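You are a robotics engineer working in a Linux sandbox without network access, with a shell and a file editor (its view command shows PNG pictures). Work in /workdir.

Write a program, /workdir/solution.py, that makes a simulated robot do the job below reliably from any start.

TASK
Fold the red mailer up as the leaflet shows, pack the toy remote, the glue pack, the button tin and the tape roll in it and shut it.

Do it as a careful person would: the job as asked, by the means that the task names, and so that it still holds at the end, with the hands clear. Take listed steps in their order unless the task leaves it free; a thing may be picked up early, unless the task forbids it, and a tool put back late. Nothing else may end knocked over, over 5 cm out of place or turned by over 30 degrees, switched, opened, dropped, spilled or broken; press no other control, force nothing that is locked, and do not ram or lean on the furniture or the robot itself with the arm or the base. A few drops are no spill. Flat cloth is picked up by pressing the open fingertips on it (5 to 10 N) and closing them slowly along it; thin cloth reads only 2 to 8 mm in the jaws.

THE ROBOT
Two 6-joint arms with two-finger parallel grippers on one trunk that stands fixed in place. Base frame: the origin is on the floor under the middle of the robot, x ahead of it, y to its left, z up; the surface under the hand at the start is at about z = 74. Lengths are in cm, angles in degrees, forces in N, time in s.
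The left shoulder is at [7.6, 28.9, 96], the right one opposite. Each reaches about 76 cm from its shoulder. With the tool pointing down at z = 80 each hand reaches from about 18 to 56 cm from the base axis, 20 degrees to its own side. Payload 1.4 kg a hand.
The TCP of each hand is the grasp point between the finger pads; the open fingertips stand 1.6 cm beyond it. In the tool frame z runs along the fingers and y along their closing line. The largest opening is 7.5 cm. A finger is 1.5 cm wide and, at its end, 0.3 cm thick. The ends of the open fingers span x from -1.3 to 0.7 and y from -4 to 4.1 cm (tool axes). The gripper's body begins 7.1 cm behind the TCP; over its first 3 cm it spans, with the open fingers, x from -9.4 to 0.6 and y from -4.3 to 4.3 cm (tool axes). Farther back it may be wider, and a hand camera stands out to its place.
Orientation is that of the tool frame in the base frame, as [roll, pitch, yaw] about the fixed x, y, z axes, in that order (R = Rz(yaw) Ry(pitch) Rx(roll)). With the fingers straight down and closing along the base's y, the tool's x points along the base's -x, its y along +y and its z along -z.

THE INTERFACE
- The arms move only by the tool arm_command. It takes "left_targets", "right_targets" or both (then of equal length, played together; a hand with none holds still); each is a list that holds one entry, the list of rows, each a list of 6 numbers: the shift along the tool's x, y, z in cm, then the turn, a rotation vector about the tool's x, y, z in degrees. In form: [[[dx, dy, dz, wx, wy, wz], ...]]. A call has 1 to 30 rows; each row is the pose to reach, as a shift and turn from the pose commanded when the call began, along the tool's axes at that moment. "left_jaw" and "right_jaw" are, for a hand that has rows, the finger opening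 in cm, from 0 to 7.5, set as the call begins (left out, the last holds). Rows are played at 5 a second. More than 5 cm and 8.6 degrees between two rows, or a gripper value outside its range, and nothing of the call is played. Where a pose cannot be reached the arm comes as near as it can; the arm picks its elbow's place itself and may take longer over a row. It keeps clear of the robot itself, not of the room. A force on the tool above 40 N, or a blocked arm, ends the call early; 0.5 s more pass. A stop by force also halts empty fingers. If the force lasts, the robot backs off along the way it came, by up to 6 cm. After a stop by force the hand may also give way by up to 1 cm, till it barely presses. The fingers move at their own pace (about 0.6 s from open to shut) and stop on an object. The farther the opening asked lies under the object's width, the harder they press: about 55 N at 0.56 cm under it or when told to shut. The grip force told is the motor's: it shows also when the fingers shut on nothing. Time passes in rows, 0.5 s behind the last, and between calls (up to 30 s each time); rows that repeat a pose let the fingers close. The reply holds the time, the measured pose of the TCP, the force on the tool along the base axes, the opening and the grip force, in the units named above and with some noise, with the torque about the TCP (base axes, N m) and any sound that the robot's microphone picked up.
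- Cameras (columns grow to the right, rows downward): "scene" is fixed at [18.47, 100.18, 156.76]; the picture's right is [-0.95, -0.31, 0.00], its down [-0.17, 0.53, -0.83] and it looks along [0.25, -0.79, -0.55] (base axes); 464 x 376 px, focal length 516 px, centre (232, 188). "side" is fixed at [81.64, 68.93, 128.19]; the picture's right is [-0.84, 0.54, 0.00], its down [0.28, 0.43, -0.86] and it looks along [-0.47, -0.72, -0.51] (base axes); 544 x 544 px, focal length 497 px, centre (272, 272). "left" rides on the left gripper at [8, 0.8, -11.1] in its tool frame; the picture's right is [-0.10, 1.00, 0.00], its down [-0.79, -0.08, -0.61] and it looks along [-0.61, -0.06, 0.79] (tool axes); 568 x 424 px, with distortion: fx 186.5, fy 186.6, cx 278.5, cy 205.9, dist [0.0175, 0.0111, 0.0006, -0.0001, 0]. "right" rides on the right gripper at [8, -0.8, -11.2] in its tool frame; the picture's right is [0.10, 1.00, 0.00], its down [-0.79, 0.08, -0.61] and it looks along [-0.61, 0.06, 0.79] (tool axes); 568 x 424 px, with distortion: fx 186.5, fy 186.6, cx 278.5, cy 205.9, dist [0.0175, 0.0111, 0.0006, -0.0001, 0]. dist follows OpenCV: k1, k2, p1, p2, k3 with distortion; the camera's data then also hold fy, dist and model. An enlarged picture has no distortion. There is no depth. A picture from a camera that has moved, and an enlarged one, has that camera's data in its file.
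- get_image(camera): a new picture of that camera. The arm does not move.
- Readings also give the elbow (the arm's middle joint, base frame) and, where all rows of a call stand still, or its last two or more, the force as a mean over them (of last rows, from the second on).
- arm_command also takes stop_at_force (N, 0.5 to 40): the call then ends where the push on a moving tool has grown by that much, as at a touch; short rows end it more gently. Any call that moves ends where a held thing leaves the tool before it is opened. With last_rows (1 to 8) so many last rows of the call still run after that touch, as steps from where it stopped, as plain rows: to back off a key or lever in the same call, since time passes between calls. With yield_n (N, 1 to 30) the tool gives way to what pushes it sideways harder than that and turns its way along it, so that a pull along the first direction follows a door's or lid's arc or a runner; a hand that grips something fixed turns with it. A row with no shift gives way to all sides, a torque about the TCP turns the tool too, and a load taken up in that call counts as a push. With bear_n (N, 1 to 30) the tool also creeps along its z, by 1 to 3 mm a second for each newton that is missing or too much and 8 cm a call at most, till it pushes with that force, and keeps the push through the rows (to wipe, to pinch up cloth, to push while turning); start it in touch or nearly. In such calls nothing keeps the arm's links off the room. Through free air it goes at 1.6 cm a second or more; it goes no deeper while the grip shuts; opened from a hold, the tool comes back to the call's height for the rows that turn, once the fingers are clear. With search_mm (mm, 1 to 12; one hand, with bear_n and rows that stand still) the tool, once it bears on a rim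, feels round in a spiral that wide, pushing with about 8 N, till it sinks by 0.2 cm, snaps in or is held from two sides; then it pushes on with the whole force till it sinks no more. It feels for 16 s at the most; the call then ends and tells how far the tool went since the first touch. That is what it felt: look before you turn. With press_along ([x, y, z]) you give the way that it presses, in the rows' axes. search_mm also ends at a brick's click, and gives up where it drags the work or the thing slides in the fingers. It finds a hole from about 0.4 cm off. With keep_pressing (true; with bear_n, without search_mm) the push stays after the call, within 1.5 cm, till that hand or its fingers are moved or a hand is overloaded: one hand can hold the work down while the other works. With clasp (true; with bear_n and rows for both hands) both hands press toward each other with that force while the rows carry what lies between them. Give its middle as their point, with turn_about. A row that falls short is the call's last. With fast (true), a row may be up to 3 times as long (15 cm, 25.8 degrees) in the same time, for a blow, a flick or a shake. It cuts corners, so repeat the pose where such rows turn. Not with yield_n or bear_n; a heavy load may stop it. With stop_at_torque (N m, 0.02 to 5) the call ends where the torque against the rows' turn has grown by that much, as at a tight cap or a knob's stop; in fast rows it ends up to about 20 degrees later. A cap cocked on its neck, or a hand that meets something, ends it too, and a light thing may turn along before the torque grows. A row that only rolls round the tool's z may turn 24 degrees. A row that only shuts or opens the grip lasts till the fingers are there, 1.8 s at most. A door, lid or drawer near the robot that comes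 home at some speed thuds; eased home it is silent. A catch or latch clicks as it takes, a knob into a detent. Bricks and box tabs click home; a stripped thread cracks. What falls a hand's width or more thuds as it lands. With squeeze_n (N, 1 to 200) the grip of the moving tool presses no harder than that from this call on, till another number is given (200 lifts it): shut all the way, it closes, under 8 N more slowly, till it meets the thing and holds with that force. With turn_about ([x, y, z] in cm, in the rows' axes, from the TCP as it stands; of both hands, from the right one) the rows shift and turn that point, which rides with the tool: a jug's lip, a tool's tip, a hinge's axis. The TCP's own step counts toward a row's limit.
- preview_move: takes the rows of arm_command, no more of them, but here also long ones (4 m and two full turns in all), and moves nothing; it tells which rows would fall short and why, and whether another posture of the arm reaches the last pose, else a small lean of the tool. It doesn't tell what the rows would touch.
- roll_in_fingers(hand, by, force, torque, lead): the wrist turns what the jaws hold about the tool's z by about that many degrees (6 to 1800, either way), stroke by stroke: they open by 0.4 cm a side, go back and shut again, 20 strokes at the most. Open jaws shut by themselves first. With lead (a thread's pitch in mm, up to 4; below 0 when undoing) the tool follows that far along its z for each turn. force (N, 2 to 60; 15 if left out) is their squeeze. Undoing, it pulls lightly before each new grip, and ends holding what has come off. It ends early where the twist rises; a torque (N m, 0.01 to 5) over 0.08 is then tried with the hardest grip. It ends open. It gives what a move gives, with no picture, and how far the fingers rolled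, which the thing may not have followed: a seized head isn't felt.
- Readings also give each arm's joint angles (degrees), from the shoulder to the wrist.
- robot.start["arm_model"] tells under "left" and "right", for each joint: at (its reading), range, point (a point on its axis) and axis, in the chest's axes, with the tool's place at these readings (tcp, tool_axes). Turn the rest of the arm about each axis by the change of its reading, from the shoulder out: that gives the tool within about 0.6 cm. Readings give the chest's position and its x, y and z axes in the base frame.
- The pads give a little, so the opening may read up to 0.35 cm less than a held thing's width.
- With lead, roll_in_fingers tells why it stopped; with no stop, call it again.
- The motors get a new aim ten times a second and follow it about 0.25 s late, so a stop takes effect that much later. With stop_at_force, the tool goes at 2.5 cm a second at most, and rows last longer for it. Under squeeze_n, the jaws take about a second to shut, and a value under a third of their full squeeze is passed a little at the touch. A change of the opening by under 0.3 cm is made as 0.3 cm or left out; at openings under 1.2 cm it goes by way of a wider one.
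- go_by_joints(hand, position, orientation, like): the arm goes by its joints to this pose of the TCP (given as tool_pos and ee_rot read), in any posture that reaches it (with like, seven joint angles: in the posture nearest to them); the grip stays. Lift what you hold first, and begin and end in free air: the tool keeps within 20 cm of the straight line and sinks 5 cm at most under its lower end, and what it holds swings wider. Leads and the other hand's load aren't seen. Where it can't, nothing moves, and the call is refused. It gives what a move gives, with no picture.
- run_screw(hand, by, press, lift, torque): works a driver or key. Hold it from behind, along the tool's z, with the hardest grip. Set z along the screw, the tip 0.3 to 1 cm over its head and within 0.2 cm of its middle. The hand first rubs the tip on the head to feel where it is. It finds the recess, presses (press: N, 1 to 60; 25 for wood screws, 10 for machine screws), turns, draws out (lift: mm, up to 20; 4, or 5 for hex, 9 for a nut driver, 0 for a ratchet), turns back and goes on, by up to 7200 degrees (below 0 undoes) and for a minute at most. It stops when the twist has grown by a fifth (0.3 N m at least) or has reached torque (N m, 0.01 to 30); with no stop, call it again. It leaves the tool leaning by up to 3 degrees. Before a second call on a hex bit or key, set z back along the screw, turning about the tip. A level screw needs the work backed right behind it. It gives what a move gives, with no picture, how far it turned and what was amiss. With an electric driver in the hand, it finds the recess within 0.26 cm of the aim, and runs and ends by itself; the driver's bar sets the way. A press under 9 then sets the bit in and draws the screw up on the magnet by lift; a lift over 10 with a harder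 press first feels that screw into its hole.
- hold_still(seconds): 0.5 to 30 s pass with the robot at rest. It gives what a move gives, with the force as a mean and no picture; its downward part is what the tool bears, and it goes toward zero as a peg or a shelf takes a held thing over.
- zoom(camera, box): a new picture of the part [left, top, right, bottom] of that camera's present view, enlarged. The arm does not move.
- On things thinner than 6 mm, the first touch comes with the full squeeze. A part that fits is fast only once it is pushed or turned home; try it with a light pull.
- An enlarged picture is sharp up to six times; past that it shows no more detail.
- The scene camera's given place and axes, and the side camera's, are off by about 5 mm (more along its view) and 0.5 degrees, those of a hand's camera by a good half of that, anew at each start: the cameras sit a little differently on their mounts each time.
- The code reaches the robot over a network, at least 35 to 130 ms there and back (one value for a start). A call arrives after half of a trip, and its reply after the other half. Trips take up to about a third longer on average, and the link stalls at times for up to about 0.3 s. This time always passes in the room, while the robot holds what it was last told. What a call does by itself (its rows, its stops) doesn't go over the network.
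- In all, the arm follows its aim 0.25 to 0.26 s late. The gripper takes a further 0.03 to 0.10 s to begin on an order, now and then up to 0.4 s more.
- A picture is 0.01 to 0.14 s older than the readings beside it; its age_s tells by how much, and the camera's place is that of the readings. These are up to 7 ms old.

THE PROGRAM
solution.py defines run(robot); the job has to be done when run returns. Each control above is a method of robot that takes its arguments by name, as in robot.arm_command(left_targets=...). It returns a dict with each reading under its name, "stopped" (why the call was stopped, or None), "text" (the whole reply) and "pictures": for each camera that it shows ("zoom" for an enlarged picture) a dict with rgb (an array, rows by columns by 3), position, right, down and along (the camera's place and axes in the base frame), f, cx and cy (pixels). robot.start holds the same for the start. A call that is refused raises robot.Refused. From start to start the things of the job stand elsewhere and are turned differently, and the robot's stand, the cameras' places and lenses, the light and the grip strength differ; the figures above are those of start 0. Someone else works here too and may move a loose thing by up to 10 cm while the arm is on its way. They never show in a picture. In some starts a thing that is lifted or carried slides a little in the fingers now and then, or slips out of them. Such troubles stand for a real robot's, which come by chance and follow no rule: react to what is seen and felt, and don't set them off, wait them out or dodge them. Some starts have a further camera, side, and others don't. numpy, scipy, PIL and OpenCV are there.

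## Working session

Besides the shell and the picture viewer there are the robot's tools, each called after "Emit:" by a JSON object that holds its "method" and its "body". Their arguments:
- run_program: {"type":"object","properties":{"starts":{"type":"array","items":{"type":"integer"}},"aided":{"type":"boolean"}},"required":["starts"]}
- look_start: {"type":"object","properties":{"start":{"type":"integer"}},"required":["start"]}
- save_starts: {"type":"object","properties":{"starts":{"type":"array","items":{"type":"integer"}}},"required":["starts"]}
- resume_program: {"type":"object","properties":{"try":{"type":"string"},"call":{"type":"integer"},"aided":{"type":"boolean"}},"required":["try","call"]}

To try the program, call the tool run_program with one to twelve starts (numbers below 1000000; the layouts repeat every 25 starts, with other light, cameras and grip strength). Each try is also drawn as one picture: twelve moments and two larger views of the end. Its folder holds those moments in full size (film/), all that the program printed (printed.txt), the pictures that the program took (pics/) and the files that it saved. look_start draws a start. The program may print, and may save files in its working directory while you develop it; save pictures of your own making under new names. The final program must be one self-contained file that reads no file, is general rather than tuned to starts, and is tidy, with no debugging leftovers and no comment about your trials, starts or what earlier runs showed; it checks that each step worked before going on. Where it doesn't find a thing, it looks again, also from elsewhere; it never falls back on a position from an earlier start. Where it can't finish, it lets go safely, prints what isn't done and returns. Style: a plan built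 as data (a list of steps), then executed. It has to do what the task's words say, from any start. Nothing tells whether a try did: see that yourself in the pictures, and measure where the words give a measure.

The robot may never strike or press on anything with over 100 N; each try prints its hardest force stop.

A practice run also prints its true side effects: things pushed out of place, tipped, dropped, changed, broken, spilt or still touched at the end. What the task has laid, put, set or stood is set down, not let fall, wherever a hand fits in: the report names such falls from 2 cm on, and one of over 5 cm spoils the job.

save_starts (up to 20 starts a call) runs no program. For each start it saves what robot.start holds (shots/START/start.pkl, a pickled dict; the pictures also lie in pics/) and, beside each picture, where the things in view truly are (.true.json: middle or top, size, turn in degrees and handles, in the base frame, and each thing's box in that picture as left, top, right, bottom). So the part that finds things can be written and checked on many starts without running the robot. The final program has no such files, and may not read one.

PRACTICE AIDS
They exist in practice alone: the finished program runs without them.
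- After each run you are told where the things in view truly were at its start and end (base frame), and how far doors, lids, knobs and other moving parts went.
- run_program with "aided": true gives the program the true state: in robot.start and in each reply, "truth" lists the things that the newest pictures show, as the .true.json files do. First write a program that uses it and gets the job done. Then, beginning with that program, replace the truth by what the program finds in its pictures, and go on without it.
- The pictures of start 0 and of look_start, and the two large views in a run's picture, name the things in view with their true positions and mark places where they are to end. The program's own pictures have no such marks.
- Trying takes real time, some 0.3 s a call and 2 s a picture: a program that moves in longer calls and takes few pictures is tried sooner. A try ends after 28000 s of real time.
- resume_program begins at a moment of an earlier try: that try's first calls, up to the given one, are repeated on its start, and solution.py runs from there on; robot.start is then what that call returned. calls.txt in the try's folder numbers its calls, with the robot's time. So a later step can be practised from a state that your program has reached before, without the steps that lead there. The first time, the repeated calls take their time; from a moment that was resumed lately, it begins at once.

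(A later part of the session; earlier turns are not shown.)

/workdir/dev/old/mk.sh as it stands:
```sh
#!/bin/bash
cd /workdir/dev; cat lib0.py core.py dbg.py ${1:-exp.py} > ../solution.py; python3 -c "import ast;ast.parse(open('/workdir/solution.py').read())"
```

```bash
cd /workdir; ls; ls dev src tools; wc -l dev/*.py src/*.py; cat dev/mk.sh; cat dev/exp.py
```

```text
dev
pics
runs
shots
solution.py
src
start0
tools
dev:
base.py
calfit.py
calmodel.py
dbg.py
dry.py
exp.py
fric.py
lib0.py
mk.sh
model.py
old
ops.py
plan.py
q.py
rect.py
state_front32.pkl
t1.py
top.py

src:
a_geo.py
b_box.py
c_arm.py

tools:
mont.py
pr.sh
    8 dev/base.py
   69 dev/calfit.py
   24 dev/calmodel.py
   75 dev/dbg.py
   59 dev/dry.py
    3 dev/exp.py
   15 dev/fric.py
   54 dev/lib0.py
   62 dev/model.py
  242 dev/ops.py
    4 dev/plan.py
   15 dev/q.py
   30 dev/rect.py
   11 dev/t1.py
   11 dev/top.py
  100 src/a_geo.py
   48 src/b_box.py
  220 src/c_arm.py
 1050 total
#!/bin/bash
cd /workdir; cat src/[a-x]_*.py dev/dbg.py dev/ops.py dev/${1:-exp.py} > solution.py; python3 -c "import ast;ast.parse(open('/workdir/solution.py').read())"
def run(robot):
    G = resume(robot, '/workdir/runs/062_start9/state_ready.pkl'); G.M = G.seenM; G.move({'left': [park(G, 'left', 24)]})
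    close_lid(G, 'right'); G.mark('shut'); G.move({'right': [H(G, 'right', (0, -4, 22), 90, 26, 15), park(G, 'right', 20)]}); G.wait(10); G.snap('end', size=30); peek(G, 'right', 'end', (0, 0, 6), 30)
```

```bash
cd /workdir; cat dev/ops.py
```

```text
OTHER = dict(left='right', right='left')
def H(G, *a, **k): return hand(G.M, *a, **k)
def park(G, side, z=14): return H(G, side, (24, -2, z), 0, 15, 10)
def drag(G, x, y, yaw):
    for k in SIDES: G.arms[k].contact = TIP
    for i in range(3):
        A, B = G.M, on_table(x, y, yaw); print('   drag', gap(A, B))
        if gap(A, B)[0] < 1.2 and gap(A, B)[1] < 3: break
        P = lambda M, k, z, f=0: hand(M, k, (8.5, 0, z), 0, 12, 8, push=(0, 0, -f))
        G.move({k: P(A, k, 4) for k in SIDES}, {k: 0 for k in SIDES}); G.move({k: [P(A, k, 0.3), P(A, k, 0.3, 7)] for k in SIDES}, step=1)
        d = lambda k: 0.3 * 7 * unit(at(B, (8.5 * G.arms[k].sign, 0, 0)) - at(A, (8.5 * G.arms[k].sign, 0, 0)))
        Q = lambda M, k: (P(M, k, 0.3)[0], np.r_[d(k) - 7 * Z, 0, 0, 0])
        G.move({k: [Q(A, k), Q(B, k), P(B, k, 0.3, 7), P(B, k, 0.3), P(B, k, 4)] for k in SIDES}, step=1); G.snap('drag'); G.sync()
I4 = np.eye(4)
def spot(panel, point, **ang):
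    ang = {k.replace('_', ' ') if k in ('front', 'back', 'lid', 'tuck') else 'right ' + k.replace('_', ' '): v for k, v in ang.items()}
    T = panel_poses(I4, ang)[panel if panel in MIDDLE_PANELS else 'right ' + panel]
    return T if point is None else at(T, point)
def attach(G, side, panel, point, z, x, tip=TIP, push=(0, 0, 0), moment=(0, 0, 0), **ang):
    P = spot(panel, None, **ang); m = np.array([1 if side == 'right' else -1, 1, 1])
    R = aim(P[:3, :3] @ z * m, P[:3, :3] @ x * m)
    return G.M @ pose(at(P, point) * m - R @ (np.array(tip, float) * (1, m[0], 1)), R), np.r_[G.M[:3, :3] @ (np.array(push, float) * m), G.M[:3, :3] @ (np.array(moment, float) * m * m[0])]

def seer(G, side, p, size=30, *more):
    def see(n): G.snap(n, (G.arms[side].sign * p[0], *p[1:]), size=size); G.where(side, tip=G.arms[side].contact); G.where(*more)
    return see
def need(ok, what):
    if not ok and 'DRY' not in globals(): raise SystemError(what)
def HOLD(G, side, z=0.3, f=0, su=0, sv=0):
    G.arms[side].contact = TIP; return H(G, side, (-1, -3.5, z), 0, 38, -8, push=(-su, -sv, -f))
def nip_ear(G, side, top=32, N=4.5, w=4.5, v=-7.4):
    o = OTHER[side]; a = G.arms[side]; see = seer(G, side, (12, -7, 2), 24); edge, r = 15.35, 4.85
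    a.contact = np.array((0, -a.sign * w / 2, 1.6)); hold = lambda s=0: HOLD(G, o, 0.3, 20, s)
    P = lambda u, z, fu=0, fz=0: H(G, side, (u, v, z), 0, 15, -3, (0, -w / 2, 1.6), (-fu, 0, -fz))
    A = lambda e, k=1: P(edge - r + r * cos(e), r * sin(e), k * N * cos(e), k * N * sin(e) * 0.5)
    G.move({o: [HOLD(G, o, 9), HOLD(G, o, 1.5)], side: [P(edge + 1.5, 8), P(edge + 1.2, 1)]}, {o: 0, side: w}); G.move({o: [HOLD(G, o), hold()]}, step=1)
    for i in range(4):
        G.move({side: [P(edge + 0.85, 0), P(edge + 0.75, 0, 0, 1.5), P(edge, 0, 2, 1.5), P(edge, 0, N, 1.5), P(edge, 0, N, 1)], o: [hold(), hold(), hold(), hold(N / 2)]}, step=0.4, hold=1); G.where(side, tip=a.contact)
        G.move({side: [A(e) for e in (1, 2.5, 5, 9, 14, 20, 26, top)]}, hold=1); see('lift')
        held = a.pressing() @ G.M[:3, 0] * -a.sign > N / 2
        G.move({side: [A(top * 0.7), A(top * 0.4, 0.7), A(top * 0.4, 0), P(edge + 1.5, 1)] if held else [A(top, 0), P(edge + 1.5, 3), P(edge + 1.2, 1)], o: [hold(N / 2), hold(2), hold()]}, step=0.8); see('down')
        if held: break
        N = 3.5
def WALL(G, side, w, r=3.2, f=0, m=0, up=0, su=0, sv=0):
    u, t = G.__dict__.get('grip', {}).get(side, (5.5, 44))
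    G.arms[side].contact = np.array((0.6, 0, 1.6))
    return H(G, side, (u, -5.4 - r * cos(w), 0.15 + r * sin(w) + up), 90, t, 90 - w, (0.6, 0, 1.6), (-su, sv, -f), (-m, 0, 0))
def bend(w): return min(0.55 * w + 5, 1.1 * w)
def raise_front(G, side, top=35, g=0):
    o = OTHER[side]; a = G.arms[side]; see = seer(G, side, (7, -6, 3), 30); a.contact = TIP
    def E(w=0, e=50, k=1):
        F = k * bend(w) / 2.8 / 2
        return attach(G, side, 'front ear', (12.7, -8.2, 0.15), (-cos(g), sin(g), 0), -Y, push=(0, F * sin(w), F * cos(w)), moment=(-k * bend(w) / 2, 0, 0), front=w, front_ear=e)
    S = lambda u, z, fu=0, fz=0: H(G, side, (u, -8.2, z), 0, 36, -5, (0, -1.3, 1.6), (-fu, 0, -fz))
    G.move({side: [S(16.6, 1.5), S(16.2, 0.2), S(15.6, 0.2, 1, 1), S(14.9, 0.2, 1, 1)]}, {side: 2.6}, step=0.4)
    G.move({side: [S(14.2, 0.7), E()]}, step=0.6); see('under')
    G.move({side: [E()]}, {side: 0}, hold=4); see('pinch'); need(a.width > 0.1, 'no ear')
    G.move({side: [E(w, 50 + w / 2.2) for w in np.linspace(0, top, 7)]}, hold=3); see('raised')
    G.move({side: [E(25, 55, 0.5), E(15, 45, 0), E(15, 35, 0)]}); T = E(15, 35, 0)[0]
    G.move({side: [T, T, T @ pose([0, 0, -4])]}, {side: 2.6}); see('free')
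def take_front(G, side, p=30, t=44):
    o = OTHER[side]; a = G.arms[side]; see = seer(G, side, (3, -6, 3), 36)
    def S(v, z, w, fv=0, fz=0, u=5.5, x=0.6):
        a.contact = np.array((x, a.sign * w / 2, 1.6)); return H(G, side, (u, v, z), 90, t, p, (x, w / 2, 1.6), (0, fv, fz))
    edge = lambda e: np.array([-5.4 - 5.75 * cos(e), 5.75 * sin(e)]); ft = lambda e: 0.75 * bend(e) / 5.75
    hold = lambda s=0: HOLD(G, o, 0.3, 20, 0, s)
    G.move({side: [S(-10.5, 8, 4, u=12), S(-11.5, 6, 4), S(-12.2, 3, 4)]}, {side: 4})
    for w in (4, 2.8):
        e0 = G.ang['front']; d = min(2.55, (edge(e0)[1] - 0.5) / cos(p)); lead = d * np.array([sin(p), -cos(p)]); print('   overlap', d)
        L = lambda e, k=1: S(*(edge(e) + lead), w, k * ft(e) * sin(e), k * ft(e) * cos(e))
        G.move({side: [S(-12.2, 2.2, w), S(-11.9, 0.5, w), L(e0, 0)]}, {side: w}, step=0.7); see('under')
        G.move({side: [L(e) for e in np.linspace(e0 + 8, 90 - p, 5)], o: [hold(3)]}, step=0.6, hold=3); see('up')
        if w == 4: G.move({side: [L(45, 0.6), L(30, 0.2), L(24, 0), S(-12.2, 2.2, w)], o: [hold()]}, step=0.7); see('down')
    r = 5.75 - d; w0 = 90 - p
    G.move({side: [WALL(G, side, w0, r, 3, 35)]}, {side: 0}, step=0.6, hold=3); see('grasp'); need(a.width > 0.1, 'no wall')
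    G.move({o: [HOLD(G, o), HOLD(G, o, 11), park(G, o)], side: [WALL(G, side, w0, r, 8, 35)]}); see('alone')
    return r
def overbend(G, side, r):
    a = G.arms[side]; see = seer(G, side, (0, -6, 3), 36)
    top = max(w for w in range(110, 143) if a.solve(WALL(G, side, w)[0])[2] > 4); print('top', top)
    for ww in ((70, 90), (110, 125), (top,)):
        G.move({side: [WALL(G, side, w, r, 12, bend(w) + 12 * r * cos(w)) for w in ww]}); see('w%d' % ww[-1])
    G.wait(10)
    G.move({side: [WALL(G, side, w, r, 8, max(0, 1.3 * (w - 84))) for w in (125, 105, 85)]}); see('back')
    G.move({side: [WALL(G, side, 85, r)]}, {side: 2.5}, hold=2); see('open'); G.sync()
    G.move({side: [WALL(G, side, 85)]}, hold=1); G.move({side: [WALL(G, side, 85)]}, {side: 0}, hold=3); G.move({side: [WALL(G, side, 88, f=8)]}); see('hold')
def front_ear(G, side, top=157, w=88):
    a = G.arms[side]; a.contact = TIP; see = seer(G, side, (10, -4, 3), 30, OTHER[side])
    E = lambda e, s=2.3, m=0: attach(G, side, 'front ear', (14.3, -5.4 - s, 0.15), (0.2, 1, 0), -X, moment=(0, 0, m), front=w, front_ear=e)
    G.move({side: [E(12, 11)]}, {side: 4.5})
    G.move({side: [E(12)]}, step=2); G.move({side: [E(12)]}, {side: 0}, hold=3); see('grasp')
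    G.move({side: [E(e, m=e / 18) for e in np.linspace(12, top, 9)]}, turn=8, hold=5); see('folded')
    G.move({side: [E(e) for e in np.linspace(top, 88, 5)]}, turn=8); G.move({side: [E(88), E(88), E(88, 11)]}, {side: 3.5}); see('free')
def back_ear(G, side, top=163):
    o = OTHER[side]; a = G.arms[side]; a.contact = TIP; see = seer(G, side, (10, 6, 3), 30, o)
    def A(e, r=3.4):
        f = min(e, 150) / 60
        return H(G, side, spot('back ear', (10.5 + r, 7.4, -0.3), back_ear=e), 0, np.interp(e, (15, 120), (40, 5)), 0, push=(-f * sin(e), 0, f * cos(e)))
    G.move({side: [H(G, side, (17.5, 7.4, 11), 0, 30, 0), H(G, side, (17.5, 7.4, 2), 0, 40, 0)], o: [WALL(G, o, 86), WALL(G, o, 84, up=3)]}, {side: 0}); see('lifted')
    G.move({side: [H(G, side, (16.8, 7.4, 0.7), 0, 40, 0), A(15)]}, step=0.8); see('under')
    G.move({o: [WALL(G, o, 84), WALL(G, o, 92, f=10, m=15)]}, step=1); see('down')
    G.move({side: [A(e) for e in np.linspace(15, top, 11)]}, step=1, turn=4, hold=5); see('folded')
    G.move({side: [A(140), A(115), A(90), A(75), A(75, 9)]}, step=1.5); see('free')


def hold_front(G, side, w=85):
    G.grip = {**G.__dict__.get('grip', {}), side: (7, 38)}; see = seer(G, side, (3, -5, 3), 30)
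    G.move({side: [WALL(G, side, w, up=9), WALL(G, side, w, up=4)]}, {side: 3}); G.move({side: [WALL(G, side, w)]}, step=1.5)
    G.move({side: [WALL(G, side, w)]}, {side: 0}, hold=3); see('hold'); need(G.arms[side].width > 0.1, 'no wall')
def drop_front(G, side, w=85):
    G.move({side: [WALL(G, side, w)]}); G.move({side: [WALL(G, side, w)] * 2 + [WALL(G, side, w, up=5), WALL(G, side, w, up=9)]}, {side: 3})
def STRIP(G, side, u, z, t, fu=0, fz=0):
    G.arms[side].contact = TIP; return H(G, side, (u, -0.5, z), 0, t, np.interp(u, (14, 19), (33, 0)), push=(fu, 0, -fz))
def prelift(G, side):
    o = OTHER[side]; see = seer(G, side, (15, 0, 3), 30, o); P = lambda *x: STRIP(G, side, *x)
    G.move({side: [P(24.5, 11, 40), P(24.5, 2, 40)], o: [WALL(G, o, 86), WALL(G, o, 84, up=4)]}, {side: 0})
    G.move({side: [P(23.5, 1.2, 40), P(21.3, 1.1, 40)]}, step=0.8)
    G.move({o: [WALL(G, o, 84), WALL(G, o, 90, f=12, m=10)]}, step=1)
    G.move({side: [P(20.3, 3, 40, -0.3, -1), P(19, 4.6, 40, -0.6, -1)]}, step=0.8, hold=2); see('bent')
    G.move({side: [P(20.5, 2.5, 40), P(21.5, 1.3, 40), P(24.5, 1.8, 40), P(25, 9, 35)]}, step=1.2); see('free')
def BACK(G, side, w, p, f=0, m=0, su=0, out=0, h=2.7, s=2.5):
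    G.arms[side].contact = TIP; point = (10.5, 5.4 + h * cos(w) - s * sin(w) - out * sin(p), 0.15 + h * sin(w) + s * cos(w) + out * cos(p))
    return H(G, side, point, 0, 0, p, push=(-su, 0, -f), moment=(m + f * (point[1] - 5.4), 0, 0))
def back_stage(G, side, w, end, p):
    o = OTHER[side]; a = G.arms[side]; see = seer(G, side, (5, 5, 5), 40, o)
    G.move({side: [BACK(G, side, w, p + 14, out=9), BACK(G, side, w, p + 4, out=4)]}, {side: 3})
    G.move({side: [BACK(G, side, w, p)]}, step=1.5); G.move({side: [BACK(G, side, w, p)]}, {side: 0}, hold=3); see('pinch'); need(a.width > 0.1, 'no ear')
def back_turn(G, side, w, end, p):
    see = seer(G, side, (5, 5, 5), 40, OTHER[side])
    G.move({side: [BACK(G, side, x, p + x - w, 8 + x / 22, 0.6 * bend(x)) for x in np.linspace(w, end, 8)]}, hold=3); see('up')
def close_side(G, side, hold, w=4.0, low=1.0):
    o = OTHER[side]; a = G.arms[side]; see = seer(G, side, (10, 0, 4), 26); P = lambda *x: STRIP(G, side, *x)
    G.move({side: [P(25, 9, 35), P(24.5, 2, 40), P(23.5, 1.1, 40), P(21.3, 1.1, 40)], o: [hold(0)]}, {side: 0}, step=2)
    G.move({side: [P(*x) for x in [(19.5, 3.8, 40, -0.5, -1), (16.6, 6.5, 35, -1.3, -0.9), (13.6, 7.8, 22, -1.5, -0.5), (11.2, 8.4, 8, -1.5)]], o: [hold(1)]}, step=0.8, turn=5)
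    G.move({side: [P(11.0, 8.4, 4, -1.5)]}, {side: w}, hold=2)
    G.move({side: [P(*x) for x in [(10.1, 7.6, 0, -1.5, 1.5), (9.75, 6.4, 0, -1.5, 3), (9.75, 4.5, 0, 0.5, 3), (9.75, 2.2, 0, 1.5, 2.5), (9.75, low, 0, 2, 1.5)]]}, step=0.7, turn=5, hold=2); see('roll')
    for f in (10, 25, 200):
        G.move({side: [P(10.45, low, 0)], o: [hold(0)]}, {side: 0}, step=0.25, hold=5, squeeze_n=f); see('pinch%d' % f)
        if a.width < 1.15: break
    G.move({side: [P(10.45, low, 0)]}, {side: 3}, hold=2, squeeze_n=200); see('loose')
    G.move({side: [P(10.45, 8, 0)]}, step=2)
def seat(G, side):
    see = seer(G, side, (10, 0, 4), 18); P = lambda *x: STRIP(G, side, *x)
    G.move({side: [P(10.35, 8.5, 0)]}, {side: 0}, hold=2)
    G.move({side: [P(10.35, 6.2, 0), P(10.35, 6.15, 0, 0, 7)]}, step=0.7, hold=3); see('seat')
    G.move({side: [P(10.35, 6.2, 0), P(10.35, 9, 0)]}, step=1); see('seated')
# ---- packing, wings, tuck
def grip_pose(c, az, lean, roll=0, z=75.7):
    d = np.array([cos(az), sin(az), 0]); R = rot(d, roll) @ aim(d * sin(lean) - Z * cos(lean), -d); return pose(np.array([c[0], c[1], z]) - R @ TIP, R)
def WING(G, side, e, F=0, lid=0, r=3.4, h=4.1):
    G.arms[side].contact = TIP; P = spot('wing', None, back=90, lid=lid, wing=e)
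    t, p = np.interp(e, (0, 70, 90, 130, 170), (35, 35, 30, 15, 5)), np.interp(e, (0, 20, 45, 90, 130, 170), (0, 5, 22, 52, 58, 62))
    return H(G, side, at(P, (9.65 + r, 11.2 + h, -0.45)), 0, t, p, push=F * P[:3, 2])
def TUCK(G, side, e, lid=0, F=0, m=0, out=0, r=2.6, u=2.5, t=30):
    G.arms[side].contact = TIP; P = spot('tuck', None, back=90, lid=lid, tuck=e)
    return H(G, side, at(P, (u + out * sin(t), 21.67 + r + out * cos(t), 0.15)), 90, t, lid + e, push=(0, F, 0), moment=(m, 0, 0))
def CORNER(G, side, lid, e, w=None, pitch=None, up=0, fz=0, back=False, rt=3.3, rl=3.3, t=26, u=0):
    """Front fingertip on the tuck, back fingertip on the lid; also the opening."""
    a, b = spot('tuck', (u, 21.67 + rt, 0), back=90, lid=lid, tuck=e), spot('lid', (u, 21.67 - rl, 0), back=90, lid=lid); d = b - a
    w = w or np.linalg.norm(d); p = math.degrees(math.atan2(d[2], d[1])) if pitch is None else pitch; tip = np.array((0.6, -w / 2 if back else w / 2, 1.6))
    G.arms[side].contact = tip * (1, G.arms[side].sign, 1)
    return H(G, side, (b if back else a) + Z * up, 90, t, p, tip, push=(0, 0, -fz)), w
def CAGE(G, side, lid, e, p, over=1.0, fz=0, out=0, w=None, u=1.5, t=24):
    """The front finger's face on the tuck's edge, the back fingertip on the lid; also the opening."""
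    along, across = np.array([0, sin(p), -cos(p)]), np.array([0, cos(p), sin(p)]); a = spot('tuck', (u, 26.75, 0), back=90, lid=lid, tuck=e) + over * along
    P = spot('lid', None, back=90, lid=lid); w = w or (at(P, (0, 15, 0)) - a) @ P[:3, 2] / (across @ P[:3, 2]); G.arms[side].contact = TIP
    return H(G, side, a - out * along, 90, t, p, (0.6, w / 2, 1.6), push=(0, 0, -fz)), w
def PRESS(G, side, lid, N=0, out=0, r=7.5, u=6):
    G.arms[side].contact = TIP; P = spot('lid', None, back=90, lid=lid)
    return H(G, side, at(P, (u, 11.2 + r, -0.25)) + out * Z, 0, 38, 5, push=(0, 0, -N))
def close_lid(G, side, l0=-10, e0=68):
    o = OTHER[side]; a = G.arms[side]; see = seer(G, side, (0, 0, 8), 26); C = lambda *x, **k: CORNER(G, side, *x, u=1.5, t=24, **k)[0]; G.shape = None
    G.move({side: [C(l0, e0, 5.3, 22, up=4), C(l0, e0, 5.3, 22, up=1.2)]}, {side: 5.3})
    G.move({side: [C(l0, e0, 5.3, 22), C(l0 + 4, 86, 5.3, 18, fz=1.5), C(3, 98, 5.3, 12, fz=2.5), C(13, 102, 5.3, 8, fz=2, rt=4.5), CAGE(G, side, 19, 108, 5, 0.8, 1.5, w=5.3)[0], CAGE(G, side, 19, 114, 8, 1.7, 1.5, w=5.3)[0]]}, step=0.7); see('caged')
    G.move({side: [CAGE(G, side, 19, 116, 8, 1.7, 1.5, w=5)[0]]}, {side: 0}, hold=3, squeeze_n=20); see('squeezed'); need(2.4 < a.width < 5.5, 'no wedge')
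    T = a.now(); w = a.width; _, v, z = at(inv(G.M) @ T, (0, -a.sign * w / 2, 1.6)); l0 = math.degrees(math.atan2(5.4 - v, z - 5.95)) + 1; print('   lid', l0, w)
    W = lambda l, fz=0, out=0: (G.M @ about(np.array([0, 5.4, 5.95]), X, l - l0) @ inv(G.M) @ T @ pose([0, 0, -out]), np.r_[0, 0, -fz, 0, 0, 0])
    end = np.interp(w, (3.6, 4.9), (70, 64))
    G.move({side: [W(l, 2) for l in np.linspace(l0, end, 6)]}, step=0.8, hold=1); see('carried')
    L = lambda *x, **k: PRESS(G, o, *x, **k)
    G.move({o: [H(G, o, (16, -2, 16), 0, 30, 5), L(end - 3, out=5), L(end - 3, out=1.5)]}, {o: 0}); G.move({o: [L(end - 2), L(end + 1, 4)]}, step=0.6, hold=1); see('both'); G.where(o)
    G.move({side: [W(end, 0, x) for x in (0.3, 1, 2.5, 6)], o: [L(end + d, 5) for d in (2, 5, 9, 13)]}, {side: a.width + 0.8}, step=0.6, squeeze_n=200); see('off')
    G.move({o: [L(90, 5)]}, step=0.5, hold=2); see('shut'); G.where(o)
    F = lambda z, f=0: H(G, side, (3, -4, z), 90, 38, 15, push=(0, 0, -f))
    G.move({side: [F(11), F(7.5)]}, {side: 0}); G.move({side: [F(6.3), F(6.3, 5)]}, step=0.5, hold=2); see('p5')
    G.move({side: [F(6.3, 15)]}, hold=2); see('p15')
    G.move({o: [L(90), L(90, out=5), park(G, o)]}); G.move({side: [F(6.3), F(12)]}, step=0.6); G.wait(3); see('free')
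ITEMS = {'toy remote': ('left', (14, 4, 1.8), (0, 2.55)), 'tape roll': ('left', (4.1, 4.1, 1.9), (5.95, -1.95)), 'glue pack': ('right', (5.8, 2.6, 2), (0, -1.9)), 'button tin': ('right', (3.9, 3.9, 2), (6, -1.95))}
def body_room(T):
    P = at(T, [(10, 1.9, -13.4), (10, -1.9, -13.4), (10, 1.9, -10.6), (10, -1.9, -10.6), (-4.4, 0, -19.7)])
    return min(np.maximum(P[:, 0] - 16.8, P[:, 2] - 86.3).min(), (np.hypot(P[:, 0] - 6, abs(P[:, 1]) - 30) - 5.5).min())
def choose_grip(G, name, c, yaw):
    side, size, _ = ITEMS[name]; a = G.arms[side]; rad = math.degrees(math.atan2(c[1] + 30 * a.sign, c[0] - 6)); out = []
    ways = [(rad + d, False) for d in range(-60, 61, 15)] if size[0] == size[1] else [(yaw + d, d % 180 == 0) for d in range(0, 360, 180 if size[0] > 7 else 90)]
    for az, across in ways:
        for lean in range(0 if size[0] > 7 else 21, 50, 3):
            for roll in (0, -7, 7, -14, 14):
                T = grip_pose(c, az, lean, roll, c[2] - size[2] / 2 + 0.75)
                if all(a.inverse(U)[1] > 5 and body_room(U) > 1 for U in (T, T @ pose([0, 0, -5]), pose([0, 0, 3]) @ T)): out.append((lean + 3 * abs(roll) + abs(wrap(az - rad)) / 10 + 8 * across, az, lean, roll, across))
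    return min(out)[1:]
def pack(G, name):
    side, size, target = ITEMS[name]; a = G.arms[side]; a.contact = TIP; x = G.things[name]; c = np.array(x['centre'])
    az, lean, roll, across = choose_grip(G, name, c, x['yaw']); print('   grip', name, az, lean, roll, across)
    long, w = (size[0], size[1]) if across else (size[1], size[0]); T = grip_pose(c, az, lean, roll, c[2] - size[2] / 2 + 0.75)
    U = T @ pose([0, 0, -5]); G.move({side: [pose([0, 0, 5]) @ U, U]}, {side: min(7.5, w + 2.5)}); G.move({side: [T]}, step=1.2, hold=1)
    G.move({side: [T]}, {side: 0}, hold=5, squeeze_n=10); G.where(side); need(a.width > w - 0.7, 'no item'); held = a.width
    Ri = rot(Y, lean).T @ np.diag([-1., 1, -1]); Ri = grip_pose(c, 0, lean)[:3, :3].T
    foot = TIP + Ri @ (0, 0, -0.75); rim = foot + np.array([(i * long / 2, j * w / 2, 0) for i in (-1, 1) for j in (-1, 1)]) @ Ri.T * (0.8 if size[0] == size[1] else 1)
    way = (90, lean, 22 if size[0] > 7 else 0) if across else (0, -8 if target[0] else 0, 21); u, v = target
    def P(v, z, u=u):
        P = H(G, side, (u, v, z), *way, tip=foot * (1, a.sign, 1)); P[2, 3] += TABLE + z - at(P, rim)[:, 2].min(); return P
    up = lambda T, z: pose([0, 0, z]) @ T; vs = (-0.5, 0.4, 1.6, v) if across else (-3.8, -2.5, -2.4, v)
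    G.carry = {side: np.vstack([rim, rim + Ri @ (0, 0, size[2]), (rim + rim[[1, 3, 0, 2]]) / 2])}
    G.move({side: [up(T, 3), up(T, 8), P(-6, 9, 26), P(-5, 9, u + 5), P(vs[0], 8.5)]}); G.where(side); need(a.width > held - 0.5, 'lost')
    G.move({side: [P(vs[1], 6.3), P(vs[2], 2.5), P(v, 0.7), P(v, 0.3), (P(v, 0.3), np.r_[0, 0, -1.5, 0, 0, 0])]}, step=1, hold=1); G.snap('set', (0, 0, 3), 26); G.where(side)
    G.move({side: [P(v, 0.3)]}, {side: max(held, w) + 0.7}, hold=3, squeeze_n=200); G.carry = {}
    G.move({side: [P((v + vs[2]) / 2, 2.5), P(vs[1], 6.3), P(vs[0], 8.5)]}, step=1.5); G.move({side: [P(-5, 9, u + 5), P(-6, 9, 24), park(G, side)]}); G.snap('packed', (0, 0, 3), 26); G.sync()
    r = peek(G, side, 'in', (0, 0, 1), 26); print('   ', [(n, at(inv(G.M), t['centre']).round(1), t['yaw'], t['tilt']) for n, t in G.things.items() if n in ITEMS])
def fold_wing(G, side, top=172):
    o = OTHER[side]; see = seer(G, side, (7, 3, 9), 30)
    def A(e, k=1):
        F = k * min(1 + e / 60, 3.3); return WING(G, side, e, F, 5 * F * cos(e))
    T = WING(G, side, -22)[0]
    G.move({side: [pose(at(G.M, (5 * G.arms[side].sign, -8, 3)) - G.M[:3, 3]) @ T, pose(at(G.M, (4 * G.arms[side].sign, 0, 2)) - G.M[:3, 3]) @ T, T]}, {side: 0})
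    G.touch = ('front', side + ' wing'); G.shape[side + ' wing'] = 90
    for leg in ((0, 15, 30, 45), (60, 75, 90), (105, 120, 135), (150, 160, top)): G.move({side: [A(e) for e in leg]}, step=0.8, turn=5, hold=1); see('w%d' % leg[-1])
    G.wait(5); see('held')
    G.move({side: [A(150, 0.7), A(125, 0.4), A(100, 0), A(80, 0), H(G, side, (16, -2, 12), 0, 30, 35)]}, step=1.2); see('free'); G.touch = ('front',)
def crease_tuck(G, side, top=122):
    a = G.arms[side]; o = OTHER[side]; see = seer(G, side, (3, 4, 12), 34, OTHER[side]); G.touch = ('front', 'tuck', 'lid')
    G.move({side: [pose(at(G.M, (4 * a.sign, -8, 0)) - G.M[:3, 3]) @ TUCK(G, side, 0, out=6)[0], TUCK(G, side, 0, out=6)]}, {side: 4.5}); G.move({side: [TUCK(G, side, 0)]}, step=1.5); see('at')
    G.move({side: [TUCK(G, side, 0)]}, {side: 0}, hold=3); see('pinch'); need(a.width > 0.1, 'no tuck')
    soft = lambda e: math.copysign(min(0.36 * abs(e), 9 + 0.085 * abs(e)), e)
    def A(e, lid, M, L):
        F = (M - L) / 10.47; f = F * np.array([0, cos(lid), sin(lid)])
        return TUCK(G, side, e, lid)[0], np.r_[G.M[:3, :3] @ f, G.M[:3, 0] * (M + 2.6 * F * cos(e))]
    for leg in (((10, 0), (25, 0), (40, -3), (55, -8)), ((70, -14), (85, -20), (100, -29)), ((112, -37), (top, 77 - top))):
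        G.move({side: [A(e, l, soft(e), soft(l)) for e, l in leg], o: [WALL(G, o, 89, f=14, m=8, sv=-1.5)]}, turn=6, hold=2); see('t%d' % leg[-1][0])
    G.wait(6)
    G.move({side: [A(100, -35, 9, -5), A(75, -15, 0, 3), A(72, 3, 0, 8)], o: [WALL(G, o, 89, f=10, m=8)]}); see('back'); G.move({side: [A(73, -6, 0, 0)]})
    G.move({side: [A(73, -6, 0, 0)] * 2 + [TUCK(G, side, 73, -6, out=6)]}, {side: 4}); see('free')
TRAY = {'front': 90, 'back': 90, **{f'{k} {n}': e for k in SIDES for n, e in (('front ear', 90), ('back ear', 90), ('outer', 90), ('top', 82), ('inner', 98))}}
```

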